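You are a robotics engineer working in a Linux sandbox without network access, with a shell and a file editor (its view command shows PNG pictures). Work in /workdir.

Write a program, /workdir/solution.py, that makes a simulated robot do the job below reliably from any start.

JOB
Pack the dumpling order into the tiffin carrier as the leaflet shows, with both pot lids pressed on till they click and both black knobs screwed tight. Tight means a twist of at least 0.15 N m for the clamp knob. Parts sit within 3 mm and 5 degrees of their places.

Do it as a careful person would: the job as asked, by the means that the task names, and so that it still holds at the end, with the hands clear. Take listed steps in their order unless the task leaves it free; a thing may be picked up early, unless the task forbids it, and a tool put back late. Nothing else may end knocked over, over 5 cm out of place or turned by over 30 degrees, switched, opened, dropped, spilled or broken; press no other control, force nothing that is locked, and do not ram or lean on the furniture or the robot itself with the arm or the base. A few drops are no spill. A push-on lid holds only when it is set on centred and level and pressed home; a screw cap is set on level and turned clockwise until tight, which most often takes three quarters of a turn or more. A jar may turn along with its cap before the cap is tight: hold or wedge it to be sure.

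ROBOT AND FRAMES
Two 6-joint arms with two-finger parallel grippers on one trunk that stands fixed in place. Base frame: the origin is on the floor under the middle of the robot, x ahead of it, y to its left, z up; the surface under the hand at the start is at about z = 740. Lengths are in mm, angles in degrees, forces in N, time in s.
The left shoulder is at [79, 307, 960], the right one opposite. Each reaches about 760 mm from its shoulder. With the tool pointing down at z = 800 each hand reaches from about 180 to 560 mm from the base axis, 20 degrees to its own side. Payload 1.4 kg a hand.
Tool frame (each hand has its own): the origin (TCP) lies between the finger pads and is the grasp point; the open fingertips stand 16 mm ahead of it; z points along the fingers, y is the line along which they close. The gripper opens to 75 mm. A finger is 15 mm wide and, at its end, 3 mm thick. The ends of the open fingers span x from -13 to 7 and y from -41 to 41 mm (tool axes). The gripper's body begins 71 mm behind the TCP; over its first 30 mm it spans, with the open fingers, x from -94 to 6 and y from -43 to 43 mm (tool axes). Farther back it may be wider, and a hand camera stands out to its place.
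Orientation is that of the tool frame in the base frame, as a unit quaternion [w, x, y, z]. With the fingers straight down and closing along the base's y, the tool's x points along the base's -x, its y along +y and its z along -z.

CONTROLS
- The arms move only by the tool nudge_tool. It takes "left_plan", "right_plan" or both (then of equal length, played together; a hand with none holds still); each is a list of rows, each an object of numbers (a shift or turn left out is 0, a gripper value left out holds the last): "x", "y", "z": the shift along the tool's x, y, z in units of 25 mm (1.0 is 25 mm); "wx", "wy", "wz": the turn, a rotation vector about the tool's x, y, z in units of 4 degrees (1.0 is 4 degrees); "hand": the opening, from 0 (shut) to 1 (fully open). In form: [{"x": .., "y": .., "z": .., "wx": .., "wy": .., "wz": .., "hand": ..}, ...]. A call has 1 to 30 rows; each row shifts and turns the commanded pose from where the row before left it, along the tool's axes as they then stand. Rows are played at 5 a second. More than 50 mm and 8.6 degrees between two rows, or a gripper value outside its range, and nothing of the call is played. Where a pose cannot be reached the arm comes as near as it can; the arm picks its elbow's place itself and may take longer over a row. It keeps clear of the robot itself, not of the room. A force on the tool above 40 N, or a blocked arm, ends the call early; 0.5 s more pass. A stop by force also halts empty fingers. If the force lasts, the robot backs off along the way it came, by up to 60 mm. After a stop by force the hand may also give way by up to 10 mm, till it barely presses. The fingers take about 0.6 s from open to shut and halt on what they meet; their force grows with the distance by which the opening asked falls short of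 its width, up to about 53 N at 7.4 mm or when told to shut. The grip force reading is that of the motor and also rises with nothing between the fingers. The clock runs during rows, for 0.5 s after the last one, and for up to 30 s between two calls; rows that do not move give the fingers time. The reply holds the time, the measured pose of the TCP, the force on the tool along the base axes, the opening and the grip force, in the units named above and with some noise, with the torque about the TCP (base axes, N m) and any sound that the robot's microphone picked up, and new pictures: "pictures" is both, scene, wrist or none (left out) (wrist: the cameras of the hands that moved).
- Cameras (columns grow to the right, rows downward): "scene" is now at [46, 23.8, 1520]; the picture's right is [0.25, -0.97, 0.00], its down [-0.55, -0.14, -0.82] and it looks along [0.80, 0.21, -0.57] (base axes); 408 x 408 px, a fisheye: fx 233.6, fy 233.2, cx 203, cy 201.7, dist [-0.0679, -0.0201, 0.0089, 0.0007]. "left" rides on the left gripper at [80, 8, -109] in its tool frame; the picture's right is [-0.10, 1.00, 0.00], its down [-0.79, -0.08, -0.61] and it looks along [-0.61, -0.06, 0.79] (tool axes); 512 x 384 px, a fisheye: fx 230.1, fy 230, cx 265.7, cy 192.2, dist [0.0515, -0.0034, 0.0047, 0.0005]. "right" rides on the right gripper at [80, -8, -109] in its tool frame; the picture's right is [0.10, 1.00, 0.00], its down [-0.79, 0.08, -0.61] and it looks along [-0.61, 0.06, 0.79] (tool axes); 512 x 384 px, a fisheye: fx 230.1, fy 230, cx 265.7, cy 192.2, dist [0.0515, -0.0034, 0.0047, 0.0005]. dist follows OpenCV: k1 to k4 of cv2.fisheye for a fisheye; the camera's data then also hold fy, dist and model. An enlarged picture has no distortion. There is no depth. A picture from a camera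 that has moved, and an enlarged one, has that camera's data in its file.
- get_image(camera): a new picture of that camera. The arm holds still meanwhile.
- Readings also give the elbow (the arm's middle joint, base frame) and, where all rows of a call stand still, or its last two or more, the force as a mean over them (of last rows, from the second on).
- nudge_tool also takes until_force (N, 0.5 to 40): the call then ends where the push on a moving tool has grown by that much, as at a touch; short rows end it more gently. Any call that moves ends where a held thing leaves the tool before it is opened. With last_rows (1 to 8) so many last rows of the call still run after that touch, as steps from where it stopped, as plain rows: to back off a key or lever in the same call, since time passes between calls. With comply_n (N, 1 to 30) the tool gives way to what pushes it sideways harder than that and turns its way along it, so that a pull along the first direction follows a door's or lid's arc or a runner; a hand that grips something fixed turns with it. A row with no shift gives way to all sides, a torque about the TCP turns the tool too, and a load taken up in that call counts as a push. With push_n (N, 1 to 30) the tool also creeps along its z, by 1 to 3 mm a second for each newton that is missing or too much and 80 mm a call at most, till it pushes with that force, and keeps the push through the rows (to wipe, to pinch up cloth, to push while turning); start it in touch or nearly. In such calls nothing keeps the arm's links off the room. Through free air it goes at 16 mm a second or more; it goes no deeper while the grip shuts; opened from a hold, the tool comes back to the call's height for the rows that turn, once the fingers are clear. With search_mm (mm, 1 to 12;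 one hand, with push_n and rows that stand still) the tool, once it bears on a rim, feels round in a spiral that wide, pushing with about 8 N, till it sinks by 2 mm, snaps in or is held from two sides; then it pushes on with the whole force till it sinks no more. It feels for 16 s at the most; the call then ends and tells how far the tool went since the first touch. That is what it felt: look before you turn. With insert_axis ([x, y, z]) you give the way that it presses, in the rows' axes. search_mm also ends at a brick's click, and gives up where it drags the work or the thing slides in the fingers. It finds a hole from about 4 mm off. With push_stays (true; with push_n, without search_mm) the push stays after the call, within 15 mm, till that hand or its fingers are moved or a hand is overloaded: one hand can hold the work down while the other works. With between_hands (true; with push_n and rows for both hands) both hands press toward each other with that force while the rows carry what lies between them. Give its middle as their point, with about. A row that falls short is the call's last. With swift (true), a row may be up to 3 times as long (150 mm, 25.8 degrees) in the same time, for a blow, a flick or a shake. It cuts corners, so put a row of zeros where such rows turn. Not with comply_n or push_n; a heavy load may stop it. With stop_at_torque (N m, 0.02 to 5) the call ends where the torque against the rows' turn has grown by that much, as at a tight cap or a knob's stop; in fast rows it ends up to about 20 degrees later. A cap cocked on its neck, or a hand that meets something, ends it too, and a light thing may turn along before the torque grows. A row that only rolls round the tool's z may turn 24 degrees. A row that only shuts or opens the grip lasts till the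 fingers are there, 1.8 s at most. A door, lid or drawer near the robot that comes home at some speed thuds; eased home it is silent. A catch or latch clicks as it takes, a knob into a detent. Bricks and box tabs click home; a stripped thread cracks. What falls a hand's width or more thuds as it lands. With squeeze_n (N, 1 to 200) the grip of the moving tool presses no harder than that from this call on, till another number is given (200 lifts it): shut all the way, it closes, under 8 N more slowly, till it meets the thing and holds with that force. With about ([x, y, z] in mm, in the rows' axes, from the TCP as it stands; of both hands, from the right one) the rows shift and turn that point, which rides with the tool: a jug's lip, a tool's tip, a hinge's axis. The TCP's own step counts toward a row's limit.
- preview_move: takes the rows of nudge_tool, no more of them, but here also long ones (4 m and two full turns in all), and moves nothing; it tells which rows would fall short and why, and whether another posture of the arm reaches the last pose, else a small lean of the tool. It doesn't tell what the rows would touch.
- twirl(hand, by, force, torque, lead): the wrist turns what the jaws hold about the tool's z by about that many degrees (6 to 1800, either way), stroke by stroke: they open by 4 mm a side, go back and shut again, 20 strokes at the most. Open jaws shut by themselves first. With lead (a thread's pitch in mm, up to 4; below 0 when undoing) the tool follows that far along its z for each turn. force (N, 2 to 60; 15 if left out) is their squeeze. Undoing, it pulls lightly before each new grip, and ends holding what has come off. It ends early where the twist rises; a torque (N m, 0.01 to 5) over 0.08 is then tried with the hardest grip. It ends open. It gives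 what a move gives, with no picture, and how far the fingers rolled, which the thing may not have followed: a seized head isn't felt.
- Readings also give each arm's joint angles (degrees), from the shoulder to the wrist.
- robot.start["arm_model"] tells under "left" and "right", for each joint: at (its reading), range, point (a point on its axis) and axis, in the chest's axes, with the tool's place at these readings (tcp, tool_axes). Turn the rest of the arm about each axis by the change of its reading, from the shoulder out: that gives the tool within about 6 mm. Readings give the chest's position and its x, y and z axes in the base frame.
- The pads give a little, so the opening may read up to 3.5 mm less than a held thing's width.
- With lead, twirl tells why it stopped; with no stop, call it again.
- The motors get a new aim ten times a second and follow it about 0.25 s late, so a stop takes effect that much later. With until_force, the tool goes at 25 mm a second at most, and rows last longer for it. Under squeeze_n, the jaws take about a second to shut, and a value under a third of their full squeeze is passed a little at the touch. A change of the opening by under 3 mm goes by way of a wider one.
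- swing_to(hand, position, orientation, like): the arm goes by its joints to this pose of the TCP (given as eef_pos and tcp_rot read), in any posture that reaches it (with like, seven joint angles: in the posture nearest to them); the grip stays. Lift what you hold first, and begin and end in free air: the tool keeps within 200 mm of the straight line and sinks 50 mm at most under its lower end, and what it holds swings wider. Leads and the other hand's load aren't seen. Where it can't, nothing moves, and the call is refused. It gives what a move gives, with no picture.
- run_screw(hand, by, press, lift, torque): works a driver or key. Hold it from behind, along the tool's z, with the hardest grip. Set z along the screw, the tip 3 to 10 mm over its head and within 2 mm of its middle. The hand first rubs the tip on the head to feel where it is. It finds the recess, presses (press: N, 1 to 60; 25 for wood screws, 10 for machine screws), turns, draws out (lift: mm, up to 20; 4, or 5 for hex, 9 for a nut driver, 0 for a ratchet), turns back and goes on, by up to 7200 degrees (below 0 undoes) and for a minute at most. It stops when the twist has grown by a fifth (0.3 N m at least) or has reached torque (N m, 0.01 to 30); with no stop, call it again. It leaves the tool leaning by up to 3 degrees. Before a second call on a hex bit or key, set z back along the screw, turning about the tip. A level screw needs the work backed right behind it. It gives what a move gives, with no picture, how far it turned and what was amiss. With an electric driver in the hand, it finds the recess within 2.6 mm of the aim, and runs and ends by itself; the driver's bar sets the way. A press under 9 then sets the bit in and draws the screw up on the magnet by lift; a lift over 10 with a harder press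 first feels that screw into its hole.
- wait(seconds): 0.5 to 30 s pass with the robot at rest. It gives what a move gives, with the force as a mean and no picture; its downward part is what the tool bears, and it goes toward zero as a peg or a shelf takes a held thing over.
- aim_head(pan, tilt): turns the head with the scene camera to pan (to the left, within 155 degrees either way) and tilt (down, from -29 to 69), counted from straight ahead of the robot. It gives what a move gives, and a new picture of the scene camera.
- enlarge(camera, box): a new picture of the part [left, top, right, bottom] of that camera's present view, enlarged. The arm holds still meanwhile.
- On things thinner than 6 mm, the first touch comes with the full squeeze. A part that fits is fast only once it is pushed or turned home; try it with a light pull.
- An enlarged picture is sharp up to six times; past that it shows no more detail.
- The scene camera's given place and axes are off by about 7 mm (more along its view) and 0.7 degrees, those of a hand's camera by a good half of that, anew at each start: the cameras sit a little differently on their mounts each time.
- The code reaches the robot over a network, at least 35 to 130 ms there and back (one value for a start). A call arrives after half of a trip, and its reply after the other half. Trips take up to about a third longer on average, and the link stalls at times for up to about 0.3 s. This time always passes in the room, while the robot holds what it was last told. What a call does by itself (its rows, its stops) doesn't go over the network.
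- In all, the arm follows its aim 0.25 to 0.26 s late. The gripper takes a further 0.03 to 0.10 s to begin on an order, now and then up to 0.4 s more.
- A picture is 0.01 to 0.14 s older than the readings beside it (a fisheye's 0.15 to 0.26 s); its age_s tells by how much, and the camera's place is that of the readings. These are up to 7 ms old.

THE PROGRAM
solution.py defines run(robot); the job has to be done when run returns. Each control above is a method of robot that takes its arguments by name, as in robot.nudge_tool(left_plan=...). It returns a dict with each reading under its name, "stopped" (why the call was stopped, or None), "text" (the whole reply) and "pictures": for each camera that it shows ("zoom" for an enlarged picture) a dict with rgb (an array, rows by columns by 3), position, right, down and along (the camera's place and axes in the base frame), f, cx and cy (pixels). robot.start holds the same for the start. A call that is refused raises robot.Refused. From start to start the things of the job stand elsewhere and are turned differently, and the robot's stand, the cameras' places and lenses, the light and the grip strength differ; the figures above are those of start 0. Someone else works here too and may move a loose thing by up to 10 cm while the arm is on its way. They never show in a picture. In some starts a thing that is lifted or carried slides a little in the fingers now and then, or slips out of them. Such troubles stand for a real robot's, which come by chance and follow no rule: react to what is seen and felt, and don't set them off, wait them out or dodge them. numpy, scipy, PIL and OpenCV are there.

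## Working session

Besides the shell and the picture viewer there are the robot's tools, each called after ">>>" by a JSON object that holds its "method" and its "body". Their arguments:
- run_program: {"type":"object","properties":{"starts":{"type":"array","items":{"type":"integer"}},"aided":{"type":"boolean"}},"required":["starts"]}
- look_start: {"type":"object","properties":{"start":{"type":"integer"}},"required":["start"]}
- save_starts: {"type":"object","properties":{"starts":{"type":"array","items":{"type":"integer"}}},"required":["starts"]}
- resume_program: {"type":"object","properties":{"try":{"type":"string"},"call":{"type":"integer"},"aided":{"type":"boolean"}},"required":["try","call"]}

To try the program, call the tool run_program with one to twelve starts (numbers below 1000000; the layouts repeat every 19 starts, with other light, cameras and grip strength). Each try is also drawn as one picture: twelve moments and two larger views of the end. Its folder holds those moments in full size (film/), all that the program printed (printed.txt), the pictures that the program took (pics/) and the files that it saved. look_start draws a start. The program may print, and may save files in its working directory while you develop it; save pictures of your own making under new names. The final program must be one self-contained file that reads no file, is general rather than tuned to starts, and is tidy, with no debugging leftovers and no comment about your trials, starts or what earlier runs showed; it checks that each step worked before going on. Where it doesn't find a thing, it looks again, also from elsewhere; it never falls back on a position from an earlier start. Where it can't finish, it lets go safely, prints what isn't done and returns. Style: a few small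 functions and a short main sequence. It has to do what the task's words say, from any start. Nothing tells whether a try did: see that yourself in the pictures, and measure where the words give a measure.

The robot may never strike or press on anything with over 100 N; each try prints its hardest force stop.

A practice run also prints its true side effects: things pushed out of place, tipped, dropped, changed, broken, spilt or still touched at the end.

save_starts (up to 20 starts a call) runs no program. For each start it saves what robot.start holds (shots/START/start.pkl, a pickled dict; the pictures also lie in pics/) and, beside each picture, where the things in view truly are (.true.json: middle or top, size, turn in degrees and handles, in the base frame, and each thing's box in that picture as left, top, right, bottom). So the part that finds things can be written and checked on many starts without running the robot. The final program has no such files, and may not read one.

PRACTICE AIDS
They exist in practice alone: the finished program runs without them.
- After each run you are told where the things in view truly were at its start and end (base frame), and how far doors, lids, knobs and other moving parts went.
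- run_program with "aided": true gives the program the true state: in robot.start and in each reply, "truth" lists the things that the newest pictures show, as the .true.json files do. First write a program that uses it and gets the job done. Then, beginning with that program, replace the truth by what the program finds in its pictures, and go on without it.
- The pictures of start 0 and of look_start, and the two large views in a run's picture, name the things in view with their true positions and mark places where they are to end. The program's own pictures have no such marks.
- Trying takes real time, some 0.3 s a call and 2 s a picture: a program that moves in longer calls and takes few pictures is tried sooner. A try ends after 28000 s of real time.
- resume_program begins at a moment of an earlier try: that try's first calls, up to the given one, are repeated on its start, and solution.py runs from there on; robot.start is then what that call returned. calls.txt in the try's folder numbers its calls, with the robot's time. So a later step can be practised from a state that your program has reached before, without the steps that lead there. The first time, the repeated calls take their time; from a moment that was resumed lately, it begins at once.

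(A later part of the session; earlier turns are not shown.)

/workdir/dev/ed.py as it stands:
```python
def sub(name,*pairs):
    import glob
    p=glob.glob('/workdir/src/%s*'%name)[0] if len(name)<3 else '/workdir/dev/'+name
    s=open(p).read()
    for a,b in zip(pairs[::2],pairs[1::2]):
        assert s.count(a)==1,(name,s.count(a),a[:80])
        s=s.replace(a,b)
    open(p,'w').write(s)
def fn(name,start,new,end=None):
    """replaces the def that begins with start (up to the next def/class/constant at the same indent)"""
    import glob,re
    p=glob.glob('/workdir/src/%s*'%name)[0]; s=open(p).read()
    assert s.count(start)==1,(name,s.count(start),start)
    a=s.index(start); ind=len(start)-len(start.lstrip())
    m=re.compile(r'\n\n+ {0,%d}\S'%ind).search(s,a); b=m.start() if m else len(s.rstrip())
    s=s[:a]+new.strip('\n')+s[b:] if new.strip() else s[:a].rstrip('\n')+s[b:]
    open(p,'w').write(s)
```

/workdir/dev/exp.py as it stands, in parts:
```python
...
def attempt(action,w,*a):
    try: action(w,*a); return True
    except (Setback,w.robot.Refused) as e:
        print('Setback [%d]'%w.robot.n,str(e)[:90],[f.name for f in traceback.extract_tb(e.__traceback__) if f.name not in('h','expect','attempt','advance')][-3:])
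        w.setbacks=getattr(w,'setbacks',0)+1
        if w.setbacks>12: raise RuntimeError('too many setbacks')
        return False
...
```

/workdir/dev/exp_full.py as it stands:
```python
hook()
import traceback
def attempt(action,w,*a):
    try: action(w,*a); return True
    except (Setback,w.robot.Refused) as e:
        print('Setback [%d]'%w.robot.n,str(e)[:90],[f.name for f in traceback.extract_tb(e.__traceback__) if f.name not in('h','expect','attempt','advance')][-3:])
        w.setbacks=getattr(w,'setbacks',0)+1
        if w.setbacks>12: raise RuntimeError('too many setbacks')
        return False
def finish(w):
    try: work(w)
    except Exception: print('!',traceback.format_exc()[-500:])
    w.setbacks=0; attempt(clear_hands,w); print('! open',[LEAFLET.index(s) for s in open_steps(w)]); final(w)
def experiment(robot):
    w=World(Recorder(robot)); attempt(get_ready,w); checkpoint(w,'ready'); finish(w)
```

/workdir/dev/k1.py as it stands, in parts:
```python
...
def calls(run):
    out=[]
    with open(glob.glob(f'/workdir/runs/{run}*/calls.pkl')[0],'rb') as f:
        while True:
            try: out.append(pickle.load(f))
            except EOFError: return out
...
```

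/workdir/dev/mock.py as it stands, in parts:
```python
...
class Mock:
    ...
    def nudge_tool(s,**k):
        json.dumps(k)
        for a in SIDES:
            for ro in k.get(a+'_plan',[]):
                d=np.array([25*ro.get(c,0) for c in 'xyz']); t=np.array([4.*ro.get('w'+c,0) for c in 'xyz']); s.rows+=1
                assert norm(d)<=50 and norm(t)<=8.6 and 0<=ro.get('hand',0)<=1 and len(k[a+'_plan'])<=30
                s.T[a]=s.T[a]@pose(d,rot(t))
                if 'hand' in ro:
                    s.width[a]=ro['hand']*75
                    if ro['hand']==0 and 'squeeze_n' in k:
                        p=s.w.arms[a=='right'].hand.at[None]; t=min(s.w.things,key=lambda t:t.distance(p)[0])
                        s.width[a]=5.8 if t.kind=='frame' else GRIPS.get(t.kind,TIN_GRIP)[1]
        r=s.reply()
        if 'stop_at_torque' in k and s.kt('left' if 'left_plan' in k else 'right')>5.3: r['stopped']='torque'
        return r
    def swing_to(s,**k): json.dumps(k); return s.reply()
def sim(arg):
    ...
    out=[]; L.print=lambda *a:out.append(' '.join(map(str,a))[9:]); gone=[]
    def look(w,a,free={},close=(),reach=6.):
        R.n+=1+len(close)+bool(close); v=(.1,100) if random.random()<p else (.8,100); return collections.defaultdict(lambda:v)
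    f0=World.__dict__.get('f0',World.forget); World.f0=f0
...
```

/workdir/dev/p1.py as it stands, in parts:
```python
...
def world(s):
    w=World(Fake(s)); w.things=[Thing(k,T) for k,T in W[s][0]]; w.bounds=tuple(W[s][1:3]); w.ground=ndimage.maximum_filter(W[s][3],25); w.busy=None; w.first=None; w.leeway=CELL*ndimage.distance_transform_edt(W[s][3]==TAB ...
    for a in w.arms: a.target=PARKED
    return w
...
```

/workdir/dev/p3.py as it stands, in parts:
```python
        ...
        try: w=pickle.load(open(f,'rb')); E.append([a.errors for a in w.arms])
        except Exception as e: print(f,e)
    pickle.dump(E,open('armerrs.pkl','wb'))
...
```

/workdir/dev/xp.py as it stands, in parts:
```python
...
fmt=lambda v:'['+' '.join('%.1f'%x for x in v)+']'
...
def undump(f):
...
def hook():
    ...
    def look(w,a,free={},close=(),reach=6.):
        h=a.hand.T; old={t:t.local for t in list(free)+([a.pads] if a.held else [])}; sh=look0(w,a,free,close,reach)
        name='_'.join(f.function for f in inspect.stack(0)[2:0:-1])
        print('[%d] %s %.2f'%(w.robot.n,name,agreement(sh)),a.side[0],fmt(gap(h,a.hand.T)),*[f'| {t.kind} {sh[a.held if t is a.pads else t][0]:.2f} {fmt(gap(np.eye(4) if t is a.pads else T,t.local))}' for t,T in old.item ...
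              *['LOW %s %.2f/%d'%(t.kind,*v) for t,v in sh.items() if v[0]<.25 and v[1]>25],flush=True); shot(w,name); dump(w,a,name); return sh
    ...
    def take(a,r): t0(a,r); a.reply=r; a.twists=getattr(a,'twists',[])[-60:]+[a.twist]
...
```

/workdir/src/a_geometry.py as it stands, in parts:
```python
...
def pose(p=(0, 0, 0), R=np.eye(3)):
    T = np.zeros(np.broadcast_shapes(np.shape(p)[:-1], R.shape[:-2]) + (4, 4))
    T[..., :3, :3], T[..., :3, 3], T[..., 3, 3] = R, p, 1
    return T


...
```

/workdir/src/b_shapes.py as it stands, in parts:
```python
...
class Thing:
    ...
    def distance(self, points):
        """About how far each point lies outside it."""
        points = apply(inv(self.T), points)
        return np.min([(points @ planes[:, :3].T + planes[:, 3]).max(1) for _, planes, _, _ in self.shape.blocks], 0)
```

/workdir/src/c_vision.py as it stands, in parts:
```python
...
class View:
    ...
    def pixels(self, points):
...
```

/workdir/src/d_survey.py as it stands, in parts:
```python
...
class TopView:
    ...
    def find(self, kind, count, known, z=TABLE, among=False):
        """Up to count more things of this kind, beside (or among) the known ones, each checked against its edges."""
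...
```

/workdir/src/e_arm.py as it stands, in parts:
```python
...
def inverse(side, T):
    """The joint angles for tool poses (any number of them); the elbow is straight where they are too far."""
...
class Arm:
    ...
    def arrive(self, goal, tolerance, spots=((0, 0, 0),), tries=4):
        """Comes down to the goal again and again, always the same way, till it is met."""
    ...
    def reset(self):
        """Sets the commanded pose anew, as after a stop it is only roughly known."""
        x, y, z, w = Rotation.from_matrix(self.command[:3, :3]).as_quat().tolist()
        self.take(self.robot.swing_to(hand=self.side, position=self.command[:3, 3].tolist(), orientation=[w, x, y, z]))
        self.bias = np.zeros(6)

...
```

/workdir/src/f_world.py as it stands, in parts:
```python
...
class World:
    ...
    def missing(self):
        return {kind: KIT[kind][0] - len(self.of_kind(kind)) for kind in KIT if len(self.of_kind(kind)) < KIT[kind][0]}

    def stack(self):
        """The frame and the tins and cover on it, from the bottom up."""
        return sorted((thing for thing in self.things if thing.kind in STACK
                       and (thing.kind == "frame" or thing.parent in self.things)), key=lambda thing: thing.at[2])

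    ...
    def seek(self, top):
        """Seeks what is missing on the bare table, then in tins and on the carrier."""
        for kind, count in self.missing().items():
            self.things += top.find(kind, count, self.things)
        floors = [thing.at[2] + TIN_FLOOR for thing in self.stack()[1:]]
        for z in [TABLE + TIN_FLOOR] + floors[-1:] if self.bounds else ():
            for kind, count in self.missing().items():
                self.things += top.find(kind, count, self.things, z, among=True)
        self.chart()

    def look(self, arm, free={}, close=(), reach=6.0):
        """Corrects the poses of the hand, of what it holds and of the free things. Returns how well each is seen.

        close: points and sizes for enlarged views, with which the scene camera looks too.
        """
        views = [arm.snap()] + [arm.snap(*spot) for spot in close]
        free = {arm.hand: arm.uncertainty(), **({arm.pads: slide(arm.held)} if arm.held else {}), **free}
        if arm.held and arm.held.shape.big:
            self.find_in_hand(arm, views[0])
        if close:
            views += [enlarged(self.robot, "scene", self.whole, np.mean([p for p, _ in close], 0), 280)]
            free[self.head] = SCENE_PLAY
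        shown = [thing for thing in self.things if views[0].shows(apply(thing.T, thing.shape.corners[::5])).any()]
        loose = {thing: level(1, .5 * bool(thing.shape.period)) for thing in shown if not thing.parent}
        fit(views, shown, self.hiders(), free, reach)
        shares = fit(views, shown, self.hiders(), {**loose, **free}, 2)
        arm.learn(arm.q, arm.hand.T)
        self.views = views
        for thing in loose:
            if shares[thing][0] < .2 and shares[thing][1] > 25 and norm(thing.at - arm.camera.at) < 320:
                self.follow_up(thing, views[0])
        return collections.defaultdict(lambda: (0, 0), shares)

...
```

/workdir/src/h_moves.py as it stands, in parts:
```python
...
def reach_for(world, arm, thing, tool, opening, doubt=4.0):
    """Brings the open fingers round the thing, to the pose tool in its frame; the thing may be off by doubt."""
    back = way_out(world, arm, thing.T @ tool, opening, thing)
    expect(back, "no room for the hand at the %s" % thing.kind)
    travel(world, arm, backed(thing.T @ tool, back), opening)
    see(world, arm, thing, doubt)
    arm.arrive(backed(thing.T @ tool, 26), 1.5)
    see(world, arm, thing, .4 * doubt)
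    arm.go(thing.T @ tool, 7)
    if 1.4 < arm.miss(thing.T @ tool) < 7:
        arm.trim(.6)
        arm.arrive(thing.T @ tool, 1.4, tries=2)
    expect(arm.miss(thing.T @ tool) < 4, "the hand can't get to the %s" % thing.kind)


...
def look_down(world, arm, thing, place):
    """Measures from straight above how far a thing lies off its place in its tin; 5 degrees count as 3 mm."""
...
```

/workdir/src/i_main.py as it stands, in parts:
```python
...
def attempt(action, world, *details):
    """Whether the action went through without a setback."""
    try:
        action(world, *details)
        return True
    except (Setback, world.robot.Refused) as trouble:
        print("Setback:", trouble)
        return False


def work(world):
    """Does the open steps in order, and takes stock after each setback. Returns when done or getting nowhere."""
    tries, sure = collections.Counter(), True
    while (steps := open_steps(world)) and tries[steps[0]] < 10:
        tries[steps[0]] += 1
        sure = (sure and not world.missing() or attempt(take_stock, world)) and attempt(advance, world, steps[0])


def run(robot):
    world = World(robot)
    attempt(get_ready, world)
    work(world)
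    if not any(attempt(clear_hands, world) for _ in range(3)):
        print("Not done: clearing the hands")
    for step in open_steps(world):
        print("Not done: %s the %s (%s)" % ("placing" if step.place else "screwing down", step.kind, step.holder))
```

```bash
cd /workdir/dev; python3 - <<'E'
from ed import *
sub('mock.py',"key=lambda t:t.distance(p)[0])","key=lambda t:t.distance(p)[0]-10*(t.kind=='knob'))")
E
cat > k8.py <<'E'
from load import *
def rd(r,s):
    w,x,y,z=r[s+'_tcp_rot']; return pose(r[s+'_eef_pos'],Rotation.from_quat([x,y,z,w]).as_matrix())
run,a,b,s=sys.argv[1:5]; C=None
for n,name,kw,r,_ in calls(run):
    if name=='swing_to' and kw['hand']==s:
        w,x,y,z=kw['orientation']; C=pose(kw['position'],Rotation.from_quat([x,y,z,w]).as_matrix())
    if name=='nudge_tool' and s+'_plan' in kw:
        if C is None: continue
        for row_ in kw[s+'_plan']: C=C@pose([25*row_.get(k,0) for k in 'xyz'],rot(*[4*row_.get(k,0) for k in('wx','wy','wz')]))
        if r['stopped']: C=rd(r,s)
        if int(a)<=n<=int(b): print(n,len(kw[s+'_plan']),'cmd',fmt(C[:3,3]),'read',fmt(rd(r,s)[:3,3]),'q',inverse(s,rd(r,s)).round(2),'cmd-q',(inverse(s,C)-inverse(s,rd(r,s))).round(2),'F',r[s+'_wrist_force'])
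E
export OMP_NUM_THREADS=1 OPENBLAS_NUM_THREADS=1; python3 k8.py 029_start22 145 156 right;  python3 k8.py 029_start30 453 461 left; python3 k8.py 029_start24 700 717 left
```

```text
146 21 cmd [577.6 21.1 877.8] read [577.0 22.3 881.0] q [ 35.11  50.86  63.49  21.27 -15.59  15.08] cmd-q [-0.23  0.63 -0.79  0.77  0.47 -0.24] F [-1.7, -0.3, 0.6]
148 7 cmd [582.9 21.4 869.2] read [582.0 24.0 875.7] q [ 34.97  52.62  61.48  21.52 -15.5   14.73] cmd-q [-0.33  0.51  0.3  -0.41  0.31 -0.11] F [0.0, -0.6, 0.0]
149 6 cmd [584.1 20.8 869.2] read [583.2 23.9 872.8] q [ 34.88  52.92  61.67  20.89 -15.51  14.99] cmd-q [-0.35  0.29  0.04  0.06  0.32 -0.3 ] F [-1.0, -1.0, -0.2]
150 6 cmd [584.2 20.5 870.7] read [584.7 24.2 877.8] q [ 34.81  52.8   60.9   21.47 -15.4   14.78] cmd-q [-0.3   0.3   0.68 -0.3   0.21 -0.17] F [0.0, 0.2, -0.6]
151 6 cmd [583.6 20.0 869.7] read [584.8 24.0 876.8] q [ 34.75  52.79  61.17  21.16 -15.27  14.77] cmd-q [-0.23  0.27  0.67 -0.06  0.02 -0.15] F [-0.4, 0.6, -0.1]
153 6 cmd [602.2 24.6 854.4] read [600.2 26.0 855.8] q [ 34.04  58.44  55.26  21.62 -14.92  14.37] cmd-q [-0.25  0.62 -1.01  0.61  0.26 -0.33] F [-1.3, -1.1, -0.3]
154 6 cmd [601.7 24.8 851.7] read [603.1 27.0 856.7] q [ 33.98  59.12  53.9   22.02 -14.87  14.03] cmd-q [-0.15  0.11  0.6  -0.1   0.2  -0.07] F [-0.8, 0.0, -0.5]
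155 6 cmd [599.9 25.1 852.0] read [599.7 25.3 850.5] q [ 34.02  59.2   54.66  22.17 -14.91  14.24] cmd-q [-0.07 -0.31  0.37 -0.3   0.2  -0.11] F [0.0, 0.5, 0.2]
454 19 cmd [550.2 554.9 793.7] read [551.3 556.8 794.2] q [27.27 65.79 45.58 48.89 -5.01 23.83] cmd-q [-0.17 -0.31  0.67 -0.1   0.12  0.18] F [0.8, 0.7, 0.5]
456 7 cmd [556.5 554.8 786.1] read [557.8 554.2 790.2] q [26.79 67.46 43.26 49.22 -5.07 23.21] cmd-q [ 0.1   0.5  -0.12  0.01 -0.03  0.26] F [-0.4, -0.1, 0.4]
458 6 cmd [567.2 555.5 764.5] read [567.6 556.6 767.5] q [26.59 73.44 36.55 49.92 -5.25 23.56] cmd-q [-0.12  0.61 -0.59  0.4   0.06  0.26] F [-0.9, -1.0, -1.0]
459 6 cmd [565.5 555.6 760.6] read [567.7 558.5 767.8] q [26.6  73.98 35.4  50.56 -4.77 23.77] cmd-q [-0.11  0.17  1.17 -0.67 -0.2   0.09] F [0.2, 0.5, 0.1]
460 6 cmd [564.6 554.9 759.5] read [564.1 556.5 761.2] q [26.62 73.41 37.95 49.11 -4.84 23.46] cmd-q [-0.13  0.44 -0.52  0.33 -0.21  0.28] F [-0.3, 1.2, 1.0]
461 2 cmd [564.6 554.9 759.5] read [563.9 555.6 761.2] q [26.57 72.67 39.48 48.13 -4.95 23.61] cmd-q [-0.08  1.18 -2.05  1.32 -0.1   0.12] F [1.2, -0.1, 1.3]
707 22 cmd [370.7 58.8 902.6] read [370.0 57.8 902.9] q [-41.11  37.96  71.54  71.15  -0.4   30.76] cmd-q [ 0.15  0.55 -0.75  0.79 -0.09  0.78] F [-0.7, -0.2, 0.0]
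709 6 cmd [365.1 60.9 896.8] read [366.3 60.7 900.2] q [-41.25  37.68  72.78  71.02  -0.24  31.18] cmd-q [ 0.03  0.33  0.28 -0.13 -0.36  0.33] F [-0.2, 0.0, 0.7]
711 6 cmd [364.5 59.6 870.2] read [366.3 60.2 878.7] q [-41.23  38.54  76.26  66.65  -0.47  31.37] cmd-q [-0.2   0.59  1.06 -1.25 -0.12  0.12] F [0.8, -0.7, 4.0]
712 6 cmd [364.7 59.5 867.7] read [367.3 59.7 878.4] q [-41.35  38.15  76.92  65.73  -0.07  31.25] cmd-q [-0.11  1.07  0.83 -0.94 -0.42  0.21] F [1.6, -2.5, 5.4]
713 6 cmd [364.1 59.9 864.5] read [366.9 60.1 878.3] q [-41.35  38.35  76.65  66.14  -0.1   31.41] cmd-q [-0.05  1.31  1.15 -1.42 -0.59  0.11] F [-0.9, -0.8, 5.9]
714 6 cmd [363.8 59.8 850.4] read [367.1 60.7 877.7] q [-41.41  38.13  77.17  65.65   0.26  31.34] cmd-q [-0.02  2.37  2.53 -3.67 -0.95  0.13] F [1.0, -0.6, 12.0]
715 4 cmd [363.7 59.8 843.4] read [367.0 60.6 877.3] q [-41.45  37.56  78.11  64.7    0.31  31.31] cmd-q [ 0.    3.4   2.46 -4.06 -1.    0.14] F [0.2, -0.5, 14.9]
716 4 cmd [363.5 59.8 835.4] read [367.3 60.4 876.7] q [-41.44  37.67  78.06  64.64   0.31  31.31] cmd-q [-0.02  3.85  3.45 -5.52 -1.    0.11] F [0.0, -0.7, 18.8]
717 12 cmd [367.6 60.9 928.1] read [367.5 61.1 924.2] q [-41.13  37.5   67.62  76.47  -0.25  31.62] cmd-q [ 0.18 -0.5  -0.19  0.19 -0.44  0.03] F [-0.7, -0.4, 0.6]
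```

```bash
cd /workdir/dev; python3 - <<'E'
from ed import *
sub('h','arm.arrive(thing.T @ tool, 1.4, tries=2)','arm.arrive(thing.T @ tool, 1.4, tries=3)')
E
cat s9.py; cat s7.py | head -30; grep -h "^Not\|   off" ../runs/029_start{22,24,25,30}/log.txt | cut -c1-40 | awk '{printf "%s ", $2}'
```

```text
from s7 import *
S=[s for s in samples() if s[6].kind=='parcel']
def trial(gate):
    HUES['leaf']=gate; E=[];SH=[]
    for run,n,views,things,hid,hand,p,tin,true,tp in S:
        T0=p.T; L=inv(tin.T)@T0; x=min(BAYS,key=lambda x:abs(x-L[0,3])); p.T=tin.T@flat(x,0,4,90)
        for reach in (6,2): sh=fit(views,[p],hid,{p:level(2.5,3)},reach)
        E.append([*(apply(inv(tin.T),p.at)[:2]-true),tin.kind=='blue tin']); SH.append(sh[p][0]); p.T=T0
    E=np.array(E); b=E[:,2]>0
    print(gate,'blue y',fmt(E[b,1]),'rms %.2f'%np.sqrt((E[b,1]**2).mean()),'| yellow',fmt(E[~b,1]),'rms %.2f'%np.sqrt((E[~b,1]**2).mean()),'x rms %.2f'%np.sqrt((E[:,0]**2).mean()),'share %.2f min %.2f'%(np.mean(SH),min(SH)))
for g in [(82,22,.3),(100,35,.15),(110,45,.15),(115,45,.1),(120,50,.1),(125,55,.1),(120,50,.05)]: trial(g)
from v1 import *
def samples(pattern='02[7-9]_*'):
    for run in sorted(glob.glob('/workdir/runs/'+pattern)):
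        fs=sorted(glob.glob(run+'/*look_down.look'))
        if not fs: continue
        C={n:r for n,_,_,r,_ in calls(os.path.basename(run))}
        for f in fs:
            n=int(os.path.basename(f)[:4]); views,things,hid,hand=undump(f)
            aim=apply(hand.T,(55,0,75)); p=min([t for t in things if t.par and 'tin' in t.par],key=lambda t:norm(t.at-aim))
            tin=max([t for t in things if 'tin' in t.kind and t.par=='frame'],key=lambda t:t.at[2])
            T=C[n-2].get('truth') or []
            tt=[t for t in T if 'tin' in t['name'] and norm(t['centre']-tin.at-(0,0,18))<14]
            tp=[t for t in T if p.kind in t['name'].split()[-1] and norm(t['centre']-p.at-(0,0,9))<16]
            if not tt or not tp: continue
            R=rot(0,0,wrap(tt[0]['yaw']-yaw_of(tin.T),180)+yaw_of(tin.T))
            true=(np.array(tp[0]['centre'])-tt[0]['centre'])@R
            yield os.path.basename(run)[4:],n,views,things,hid,hand,p,tin,true[:2],tp[0]
if __name__=='__main__':
    for run,n,views,things,hid,hand,p,tin,true,tp in samples():
        est=apply(inv(tin.T),p.at)[:2]; eye=apply(inv(tin.T),views[0].camera.at)-apply(inv(tin.T),p.at)
        print(run,n,p.kind,tin.kind,'est',fmt(est),'true',fmt(true),'err',fmt(est-true),'tilt',tp['tilt'],tp['foot_top_z'],'eye',fmt(eye))
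1.5 1.3 2.6 1.4 4.0 2.5 1.7 1.7 2.0 1.4 0.7 1.6 0.9 2.7 0.4 0.7 0.8 0.9 0.8 2.6 1.8 1.4 0.2 0.7 1.3 0.5 1.1 1.9 0.6 0.8 1.4 1.9 1.3 1.5 2.5 1.5 1.5 3.7 1.3 1.6 1.8 1.3 1.1 0.7 
```

```bash
cd /workdir/dev; export OMP_NUM_THREADS=1 OPENBLAS_NUM_THREADS=1; python3 mock.py 0 6 11 2>&1 | cut -c1-600
```

```text
s11 calls 763 rows 4661 open 0 32s []
s6 calls 803 rows 4888 open 0 59s []
```

```bash
cd /workdir/dev; export OMP_NUM_THREADS=1 OPENBLAS_NUM_THREADS=1; sed -i "s/def samples(pattern='02\[7-9\]_\*')/def samples(pattern=sys.argv[1] if len(sys.argv)>1 else '02[7-9]_*')/" s7.py; python3 s7.py '029_*' | cut -c1-120
```

```text
start22 267 parcel blue tin est [-48.5 -0.4] true [-49.0 -0.9] err [0.4 0.4] tilt 0 [751.0, 768.0] eye [-5.9 -28.0 182.5
start22 292 parcel blue tin est [51.2 0.3] true [51.0 0.9] err [0.2 -0.6] tilt 0 [751.0, 768.0] eye [-4.4 -4.3 180.4]
start22 315 parcel blue tin est [2.0 1.6] true [2.0 1.0] err [0.1 0.6] tilt 0 [751.0, 768.0] eye [7.0 -30.6 181.0]
start22 331 parcel blue tin est [0.6 -1.2] true [1.0 -2.0] err [-0.4 0.8] tilt 0 [751.0, 768.0] eye [6.4 -26.9 180.3]
start22 419 parcel yellow tin est [-51.0 3.9] true [-51.1 4.1] err [0.0 -0.2] tilt 180 [787.0, 804.0] eye [36.3 -14.5 19
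start22 435 parcel yellow tin est [-48.6 2.1] true [-48.0 2.2] err [-0.5 -0.0] tilt 180 [787.0, 804.0] eye [36.8 -15.9 1
start22 448 parcel yellow tin est [-49.0 1.4] true [-48.0 -0.0] err [-1.0 1.4] tilt 180 [787.0, 804.0] eye [36.7 -14.3 1
start22 470 parcel yellow tin est [50.8 1.5] true [51.0 1.9] err [-0.2 -0.4] tilt 0 [787.0, 804.0] eye [-15.3 24.3 177.2
start22 500 parcel yellow tin est [0.0 2.0] true [-0.0 2.0] err [0.0 0.0] tilt 0 [787.0, 804.0] eye [-14.1 23.3 178.5]
start22 514 parcel yellow tin est [-1.1 -0.8] true [-1.0 -0.0] err [-0.1 -0.8] tilt 0 [787.0, 804.0] eye [-14.3 26.0 181
start22 581 dish red tin est [0.7 -0.2] true [0.0 0.0] err [0.7 -0.2] tilt 0 [823.0, 843.0] eye [-12.7 -17.4 175.6]
start22 604 pot red tin est [-54.1 -1.3] true [-55.0 -2.0] err [0.9 0.7] tilt 0 [823.0, 845.0] eye [-29.8 -31.8 171.4]
start22 631 pot red tin est [54.2 -0.2] true [53.0 -0.1] err [1.2 -0.2] tilt 0 [823.0, 845.0] eye [14.7 18.2 177.3]
start24 248 parcel blue tin est [-47.6 1.2] true [-48.0 1.7] err [0.3 -0.5] tilt 0 [751.0, 768.0] eye [-8.4 23.8 174.8]
start24 262 parcel blue tin est [-49.9 -0.2] true [-51.0 -0.2] err [1.2 -0.0] tilt 0 [751.0, 768.0] eye [-7.3 24.6 176.3
start24 285 parcel blue tin est [50.3 0.2] true [50.0 0.3] err [0.2 -0.1] tilt 0 [751.0, 768.0] eye [5.1 24.7 198.5]
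start24 328 parcel blue tin est [-0.4 0.7] true [0.0 1.0] err [-0.4 -0.3] tilt 0 [751.0, 768.0] eye [0.1 25.3 174.3]
start24 391 parcel yellow tin est [-50.5 0.7] true [-51.0 0.8] err [0.5 -0.1] tilt 0 [787.0, 804.0] eye [8.9 1.5 176.3]
start24 429 parcel yellow tin est [49.6 -0.7] true [49.0 -0.7] err [0.6 -0.0] tilt 0 [787.0, 804.0] eye [-9.7 5.3 178.9]
start24 477 parcel yellow tin est [-1.3 2.2] true [-1.9 2.1] err [0.6 0.1] tilt 0 [787.0, 804.0] eye [-10.9 21.5 176.5]
start24 493 parcel yellow tin est [1.8 0.2] true [1.0 -0.0] err [0.8 0.3] tilt 0 [787.0, 804.0] eye [-13.5 24.1 175.8]
start24 548 dish red tin est [1.3 0.4] true [1.0 -0.0] err [0.3 0.5] tilt 0 [823.0, 843.0] eye [-5.8 -26.9 177.4]
start24 570 pot red tin est [-55.2 0.0] true [-55.0 -0.1] err [-0.2 0.1] tilt 0 [823.0, 845.0] eye [-20.0 -15.2 177.1]
start24 639 pot red tin est [55.6 0.4] true [55.0 0.1] err [0.6 0.3] tilt 0 [823.0, 845.0] eye [17.2 32.9 173.6]
start25 218 parcel blue tin est [-50.1 1.3] true [-51.0 2.0] err [0.9 -0.7] tilt 0 [751.0, 768.0] eye [-24.0 28.7 173.5]
start25 244 parcel blue tin est [49.6 0.2] true [50.0 0.0] err [-0.4 0.2] tilt 0 [751.0, 768.0] eye [10.4 3.5 182.7]
start25 272 parcel blue tin est [-0.7 -0.9] true [-1.0 -1.0] err [0.3 0.1] tilt 0 [751.0, 768.0] eye [16.6 27.3 181.5]
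start25 341 parcel yellow tin est [-51.7 -0.8] true [-52.0 -1.0] err [0.3 0.2] tilt 0 [787.0, 804.0] eye [11.6 7.5 206.4
start25 366 parcel yellow tin est [50.5 0.2] true [50.0 0.0] err [0.5 0.2] tilt 0 [787.0, 804.0] eye [10.2 3.1 202.1]
start25 394 parcel yellow tin est [-0.5 0.6] true [0.0 0.0] err [-0.5 0.6] tilt 0 [787.0, 804.0] eye [43.8 6.1 197.3]
start25 458 dish red tin est [-1.3 0.5] true [-1.0 1.0] err [-0.3 -0.5] tilt 0 [823.0, 843.0] eye [8.5 25.6 181.9]
start25 487 pot red tin est [-54.0 -1.6] true [-54.0 -1.0] err [0.0 -0.6] tilt 0 [823.0, 845.0] eye [-26.8 -24.2 176.6]
start25 517 pot red tin est [53.7 -0.2] true [53.0 -1.0] err [0.7 0.8] tilt 0 [823.0, 845.0] eye [15.1 21.6 202.1]
start30 256 parcel blue tin est [-49.4 -1.4] true [-49.0 -2.9] err [-0.4 1.4] tilt 0 [751.0, 768.0] eye [-6.8 -26.5 173.
start30 279 parcel blue tin est [51.9 1.6] true [52.0 1.9] err [-0.1 -0.3] tilt 0 [751.0, 768.0] eye [-7.9 -7.2 171.9]
start30 294 parcel blue tin est [48.7 -0.5] true [50.0 -0.1] err [-1.4 -0.4] tilt 0 [751.0, 768.0] eye [15.5 -25.3 172.3
start30 317 parcel blue tin est [-0.1 -1.5] true [0.0 -2.0] err [-0.1 0.5] tilt 0 [751.0, 768.0] eye [5.8 -26.4 173.3]
start30 406 parcel yellow tin est [-50.9 -3.6] true [-52.0 -4.0] err [1.1 0.4] tilt 0 [787.0, 804.0] eye [-13.0 30.6 171
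start30 422 parcel yellow tin est [-49.3 -1.2] true [-50.0 -1.0] err [0.7 -0.2] tilt 0 [787.0, 804.0] eye [-15.8 28.7 17
start30 453 parcel yellow tin est [49.6 -1.6] true [50.0 -1.1] err [-0.4 -0.4] tilt 0 [787.0, 804.0] eye [-7.1 30.0 169.
start30 504 parcel yellow tin est [1.8 -0.5] true [2.0 0.0] err [-0.2 -0.5] tilt 0 [787.0, 804.0] eye [-19.6 24.2 167.9]
start30 566 dish red tin est [-0.8 1.0] true [-1.0 2.0] err [0.2 -1.0] tilt 0 [823.0, 843.0] eye [11.0 27.2 179.0]
start30 587 pot red tin est [-54.1 0.6] true [-54.0 1.0] err [-0.1 -0.4] tilt 0 [823.0, 845.0] eye [-24.2 -16.2 175.6]
start30 608 pot red tin est [54.3 0.1] true [54.0 -1.0] err [0.3 1.1] tilt 0 [823.0, 845.0] eye [17.8 21.8 176.3]
```

```bash
cd /workdir/dev; export OMP_NUM_THREADS=1 OPENBLAS_NUM_THREADS=1; awk '/== step 5/{c=1} c' ../runs/029_start22/log.txt | head -24 | cut -c1-200; cat > k9.py <<'E'
from load import *
for d in sorted(glob.glob('/workdir/runs/0[12]*/calls.pkl')):
    run=d.split('/')[-2]; seen=set(); last=-99
    for n,name,k,r,_ in calls(run):
        for t in r.get('truth') or []:
            if t.get('tilt',0)>60:
                key=(t['name'],tuple(np.round(np.array(t['centre'])/60)))
                if key not in seen: seen.add(key); print(run,n,t['name'],t['centre'],t['tilt'])
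E
python3 k9.py | head -50
```

```text
== step 5 parcel -50.0 [371] t=590
-- pick parcel [435.7 298.1 740.0 141.7] left cost 0.0 tilt 0 [0.0 0.0 23.5]
[375] reach_for_see 0.67 l [-0.2 0.8 1.6 -0.1 0.5 0.2] | parcel 0.95 [-0.1 -0.5 0.0 -0.0 0.0 -0.6] LOW pot 0.13/60 LOW pot 0.23/60
    arrive 2 miss 1.4 
[378] reach_for_see 0.69 l [0.2 0.1 0.2 -0.1 0.1 0.1] | parcel 0.93 [0.1 0.0 0.0 -0.0 -0.0 0.3] LOW pot 0.20/59
    arrive 2 miss 0.4 
[384] pick_up_check_held 0.68 l [-0.5 -0.4 0.1 0.2 -0.1 -0.1] | pads 0.93 [-1.0 -0.3 -1.2 0.1 -0.2 -0.1] LOW pot 0.18/60
   width 24.6
   [385] stopped: stopped in row 10 (left hand): the held thing left the tool; the commanded pose is now the measured one
Setback [385] stopped in row 10 (left hand): the held thing left the tool; the commanded pose is now the ['travel', 'follow', 'play']
[400] survey 19 {} new parcel [444.5 162.0 740.0 147.8]
== step 5 parcel -50.0 [400] t=627
-- pick parcel [444.5 162.0 740.0 147.8] left cost 0.0 tilt 0 [0.0 0.0 23.5]
[402] reach_for_see 0.65 l [0.2 0.1 -0.8 -0.4 -0.4 0.2] | parcel 0.72 [-0.5 -0.8 0.0 -0.0 -0.0 -0.5] LOW dish 0.00/28
    arrive 1 miss 1.0 
[404] reach_for_see 0.64 l [0.0 0.1 0.9 -0.0 0.2 -0.1] | parcel 0.67 [-0.3 0.0 0.0 -0.0 0.0 0.0] LOW pot 0.17/36
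[408] pick_up_check_held 0.66 l [-0.4 -0.7 -0.4 0.3 -0.0 -0.1] | pads 0.88 [0.4 -0.3 -2.7 0.1 -4.4 -0.3] LOW pot 0.18/34
   width 23.1
[410] align_check_held 0.65 l [0.7 -0.2 -0.9 0.4 0.2 0.1] | pads 0.76 [0.5 -0.8 -2.5 0.2 -4.1 -0.7] LOW blue tin 0.10/29
    arrive 1 miss 1.0 
[412] align_check_held 0.66 l [-0.0 0.5 0.6 -0.2 -0.2 0.0] | pads 0.62 [0.6 -1.0 -2.7 0.2 -4.0 -0.8]
    let go [413] hand [401.5 -46.0 808.1] F [-0.2, 0.8, 1.2] M [0.02, 0.02, -0.02] w 23.1 [-49.9 1.2 4.7] tilt 7.8
[419] ld1_look_down 0.74 l [-1.6 -3.0 0.1 0.4 0.0 -0.4] | parcel 0.64 [-1.0 3.9 0.0 -0.0 0.0 -2.2]
   off 4.0 [-1.0 3.9 -2.2] [400.4 -49.7 787.0 177.5]
022_start7 802 carrier frame [482.0, -5.0, 782.0] 88
022_start7 802 parcel tin [434.0, 0.0, 782.0] 90
022_start7 802 steamed leaf parcel [488.0, -3.0, 773.0] 133
022_start7 802 steamed leaf parcel [491.0, 45.0, 774.0] 130
022_start7 802 steamed leaf parcel [449.0, 47.0, 773.0] 119
022_start7 802 parcel tin [478.0, -5.0, 785.0] 101
022_start7 802 steamed leaf parcel [485.0, -53.0, 772.0] 136
022_start7 802 steamed leaf parcel [423.0, -49.0, 777.0] 90
022_start7 802 steamed leaf parcel [445.0, -1.0, 773.0] 119
022_start7 802 sauce tin [531.0, -9.0, 783.0] 88
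022_start7 802 sauce pot [543.0, 35.0, 759.0] 178
022_start7 802 sauce pot [533.0, -60.0, 763.0] 69
022_start7 802 chilli dish [536.0, -10.0, 754.0] 178
022_start7 802 sauce pot lid [543.0, 34.0, 749.0] 178
022_start7 828 sauce pot [569.0, 30.0, 760.0] 166
022_start7 828 sauce pot lid [567.0, 30.0, 750.0] 166
022_start7 829 sauce pot [571.0, 30.0, 761.0] 163
022_start7 829 sauce pot lid [568.0, 30.0, 751.0] 163
022_start7 832 sauce pot lid [574.0, 28.0, 748.0] 180
027_start20 573 steamed leaf parcel [411.0, 55.0, 799.0] 88
027_start20 575 steamed leaf parcel [409.0, 71.0, 827.0] 89
027_start20 576 steamed leaf parcel [437.0, 105.0, 835.0] 91
027_start20 580 steamed leaf parcel [465.0, 124.0, 750.0] 175
029_start22 385 steamed leaf parcel [449.0, 171.0, 748.0] 180
029_start22 407 steamed leaf parcel [449.0, 170.0, 781.0] 180
029_start22 409 steamed leaf parcel [406.0, -39.0, 842.0] 174
029_start22 411 steamed leaf parcel [407.0, -39.0, 806.0] 173
```

```bash
cd /workdir/dev; export OMP_NUM_THREADS=1 OPENBLAS_NUM_THREADS=1; cat > k10.py <<'E'
from load import *
for d in sorted(glob.glob('/workdir/runs/0[0-9][0-9]*/calls.pkl')):
    run=d.split('/')[-2]; cs=calls(run); picks=0; out=[]
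    for i,(n,name,k,r,_) in enumerate(cs):
        if name=='nudge_tool' and 'squeeze_n' in k and any(k.get(s+'_plan',[{}])[0].get('hand')==0 for s in SIDES): picks+=1; g=(r,k['squeeze_n'])
        if r.get('stopped') and 'left the tool' in r['stopped']:
            s='left' if 'left hand' in r['stopped'] else 'right'
            d_=np.array(r[s+'_eef_pos'])-g[0][s+'_eef_pos']
            out.append('   n%d pick#%d w%.0f sq%d dt %.1f up %.0f lat %.0f %s'%(n,picks,g[0][s+'_gripper_width'],g[1],r['time']-g[0]['time'],d_[2],norm(d_[:2]),r.get('heard') or ''))
    if picks>8 or out: print(run,'grips',picks,*out,sep='\n' if 0 else ' ')
E
python3 k10.py
```

```text
018_start10 grips 10
018_start13 grips 9
018_start7 grips 11
019_start10 grips 22
019_start13 grips 11
019_start2 grips 13    n308 pick#12 w26 sq3 dt 1.8 up 26 lat 2 
021_start10 grips 24
021_start13 grips 16
021_start2 grips 12
021_start7 grips 25    n620 pick#24 w34 sq15 dt 8.3 up 143 lat 200 thud
022_start7 grips 9
025_start0 grips 17
025_start13 grips 15
025_start16 grips 16
025_start6 grips 9
026_start0 grips 29
026_start13 grips 24
026_start16 grips 17
026_start6 grips 10
027_start20 grips 23    n572 pick#22 w26 sq3 dt 7.1 up 11 lat 1 
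027_start21 grips 38
029_start22 grips 32    n385 pick#15 w24 sq3 dt 4.9 up 79 lat 116 
029_start24 grips 34    n136 pick#5 w24 sq3 dt 12.3 up 9 lat 445     n815 pick#30 w14 sq50 dt 4.3 up 131 lat 3 
029_start25 grips 26
029_start30 grips 30
030_start30 grips 39
031_start30 grips 31
```

```bash
cd /workdir/dev; export OMP_NUM_THREADS=1 OPENBLAS_NUM_THREADS=1; python3 - <<'E'
from load import *
ims=[]
for f in ('0378_reach_for_see','0404_reach_for_see','0375_reach_for_see','0402_reach_for_see'):
    views,things,hid,hand=undump('/workdir/runs/029_start22/%s.look'%f); v=views[0]
    p=min([t for t in things if t.kind=='parcel'],key=lambda t:norm(t.at-hand.at)); u,w=v.pixels(p.at+8*UP).astype(int)
    ims.append(cv2.resize(np.clip(v.rgb[w-60:w+60,u-60:u+60]*130,0,255).astype(np.uint8),None,fx=3,fy=3,interpolation=cv2.INTER_CUBIC))
f=sorted(glob.glob('/workdir/runs/029_start22/*look_down.look'))
row=[]
for f in ('0419_ld1_look_down','0470_ld1_look_down'):
    views,things,hid,hand=undump('/workdir/runs/029_start22/%s.look'%f)
    for v in views[1:3]: row.append(cv2.resize(np.clip(v.rgb*130,0,255).astype(np.uint8),(360,360)))
cv2.imwrite('/workdir/pics/a.png',np.vstack([np.hstack(ims),np.hstack(row)])[...,::-1])
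E
```

```text
(no output)
```

View /workdir/pics/a.png

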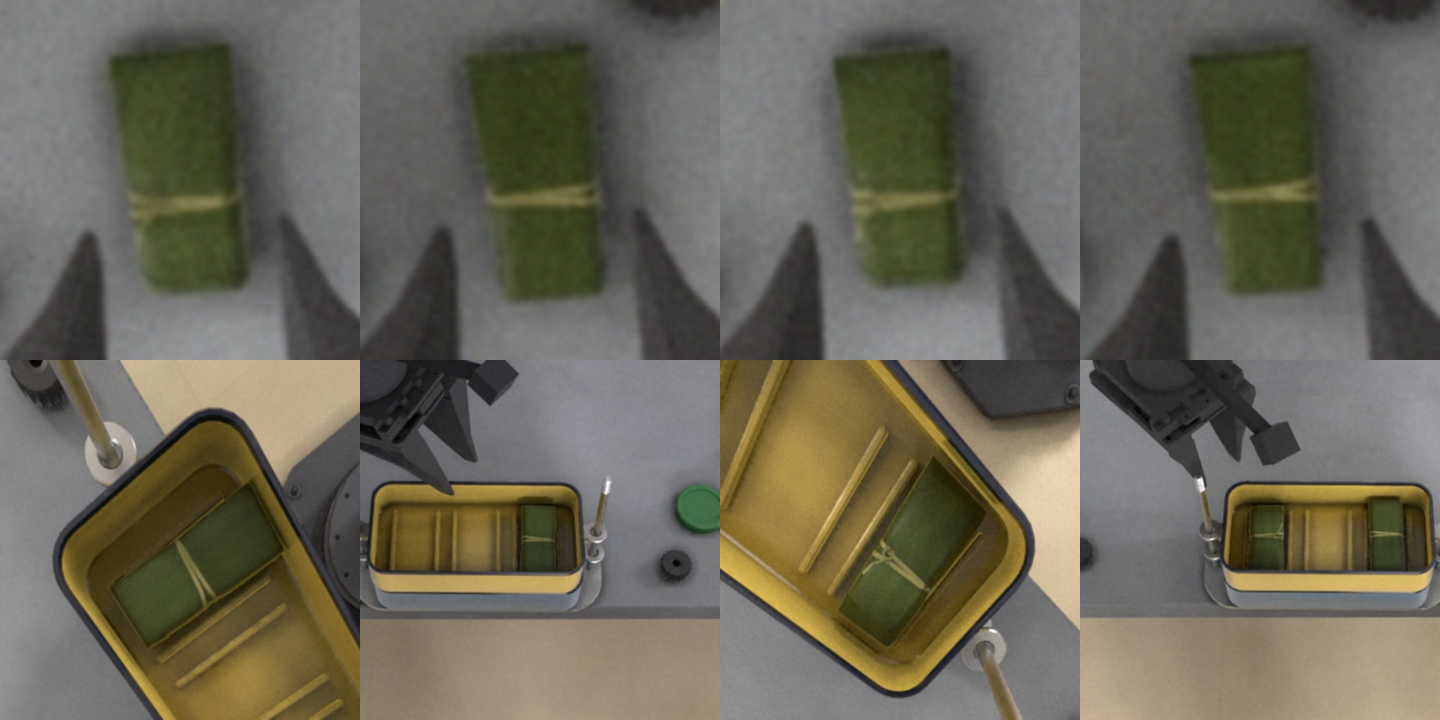

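```bash
cd /workdir/dev; cat > /tmp/e4.py <<'E'
import sys; sys.path.insert(0,'/workdir/dev')
from ed import *
sub('f','        self.views = views\n','',
'''        floors = [thing.at[2] + TIN_FLOOR for thing in self.stack()[1:]]
        for z in [TABLE + TIN_FLOOR] + floors[-1:] if self.bounds else ():
            for kind, count in self.missing().items():
                self.things += top.find(kind, count, self.things, z, among=True)
''','''        for foot in [TABLE] + [thing.at[2] for thing in self.stack()[1:]][-1:] if self.bounds else ():
            for kind, count in self.missing().items():
                z = foot + (LID_SEAT if kind == "lid" and foot > TABLE + 2 * TIN_HEIGHT else TIN_FLOOR)
                self.things += top.find(kind, count, self.things, z, among=True)
''')
sub('e','''        self.take(self.robot.swing_to(hand=self.side, position=self.command[:3, 3].tolist(), orientation=[w, x, y, z]))
''','''        with contextlib.suppress(self.robot.Refused):
            self.take(self.robot.swing_to(hand=self.side, position=self.command[:3, 3].tolist(), orientation=[w, x, y, z]))
''')
sub('i','''    except (Setback, world.robot.Refused) as trouble:
''','''    except Exception as trouble:        # whatever went wrong, the next thing is to look again
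''','''    attempt(get_ready, world)
    work(world)
''','''    if any(attempt(get_ready, world) for _ in range(3)):
        work(world)
''')
sub('xp.py','''    def look(w,a,free={},close=(),reach=6.):
''','''    fit0=g['fit']; last=[]
    def fit1(views,*a,**k):
        if inspect.currentframe().f_back.f_code.co_name in('look','<listcomp>'): last[:]=views
        return fit0(views,*a,**k)
    g['fit']=fit1
    def look(w,a,free={},close=(),reach=6.):
''','sh=look0(w,a,free,close,reach)\n','sh=look0(w,a,free,close,reach); w.views=list(last)\n')
sub('exp_full.py','except (Setback,w.robot.Refused) as e:','except Exception as e:',"print('Setback [%d]'%w.robot.n,str(e)[:90]","print('Setback [%d]'%w.robot.n,repr(e)[:110]")
E
python3 /tmp/e4.py; cp exp_full.py exp.py; cat > build.py <<'E'
import glob
s='\n\n'.join(open(f).read().strip('\n')+'\n' for f in sorted(glob.glob('/workdir/src/*.py')))
open('/workdir/dev/built.py','w').write(s); print(len(s.split('\n')),'lines; longest',max(map(len,s.split('\n'))))
E
python3 build.py; python3 -m pyflakes built.py 2>&1 | head; cat ../solution.py; export OMP_NUM_THREADS=1 OPENBLAS_NUM_THREADS=1; python3 mock.py 0.01 4 7 8 9 2>&1 | cut -c1-600
```

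```text
1957 lines; longest 131
python3.13: No module named pyflakes
import os; os.environ['OMP_NUM_THREADS']='1'; os.environ['OPENBLAS_NUM_THREADS']='1'
import sys; sys.path.insert(0,'/workdir/dev')
import load,traceback
exec(compile(open('/workdir/dev/exp.py').read(),'/workdir/dev/exp.py','exec'),load.__dict__)
def run(robot):
    try: load.experiment(robot)
    except Exception:
        t=traceback.format_exc(); load.print(t) if hasattr(load,'print') else 0; print('CRASH',t[-300:])
s4 calls 751 rows 4612 open 0 29s ['the parcel is not where it was']
s7 calls 789 rows 4788 open 0 31s ['the blue tin is not where it was', 'the handle has shifted in the fingers']
s8 calls 760 rows 4628 open 0 32s ["the blue tin hasn't gone down the rods"]
s9 calls 794 rows 4827 open 0 40s ['the yellow tin has shifted in the fingers', 'the knob is not where it was']
```

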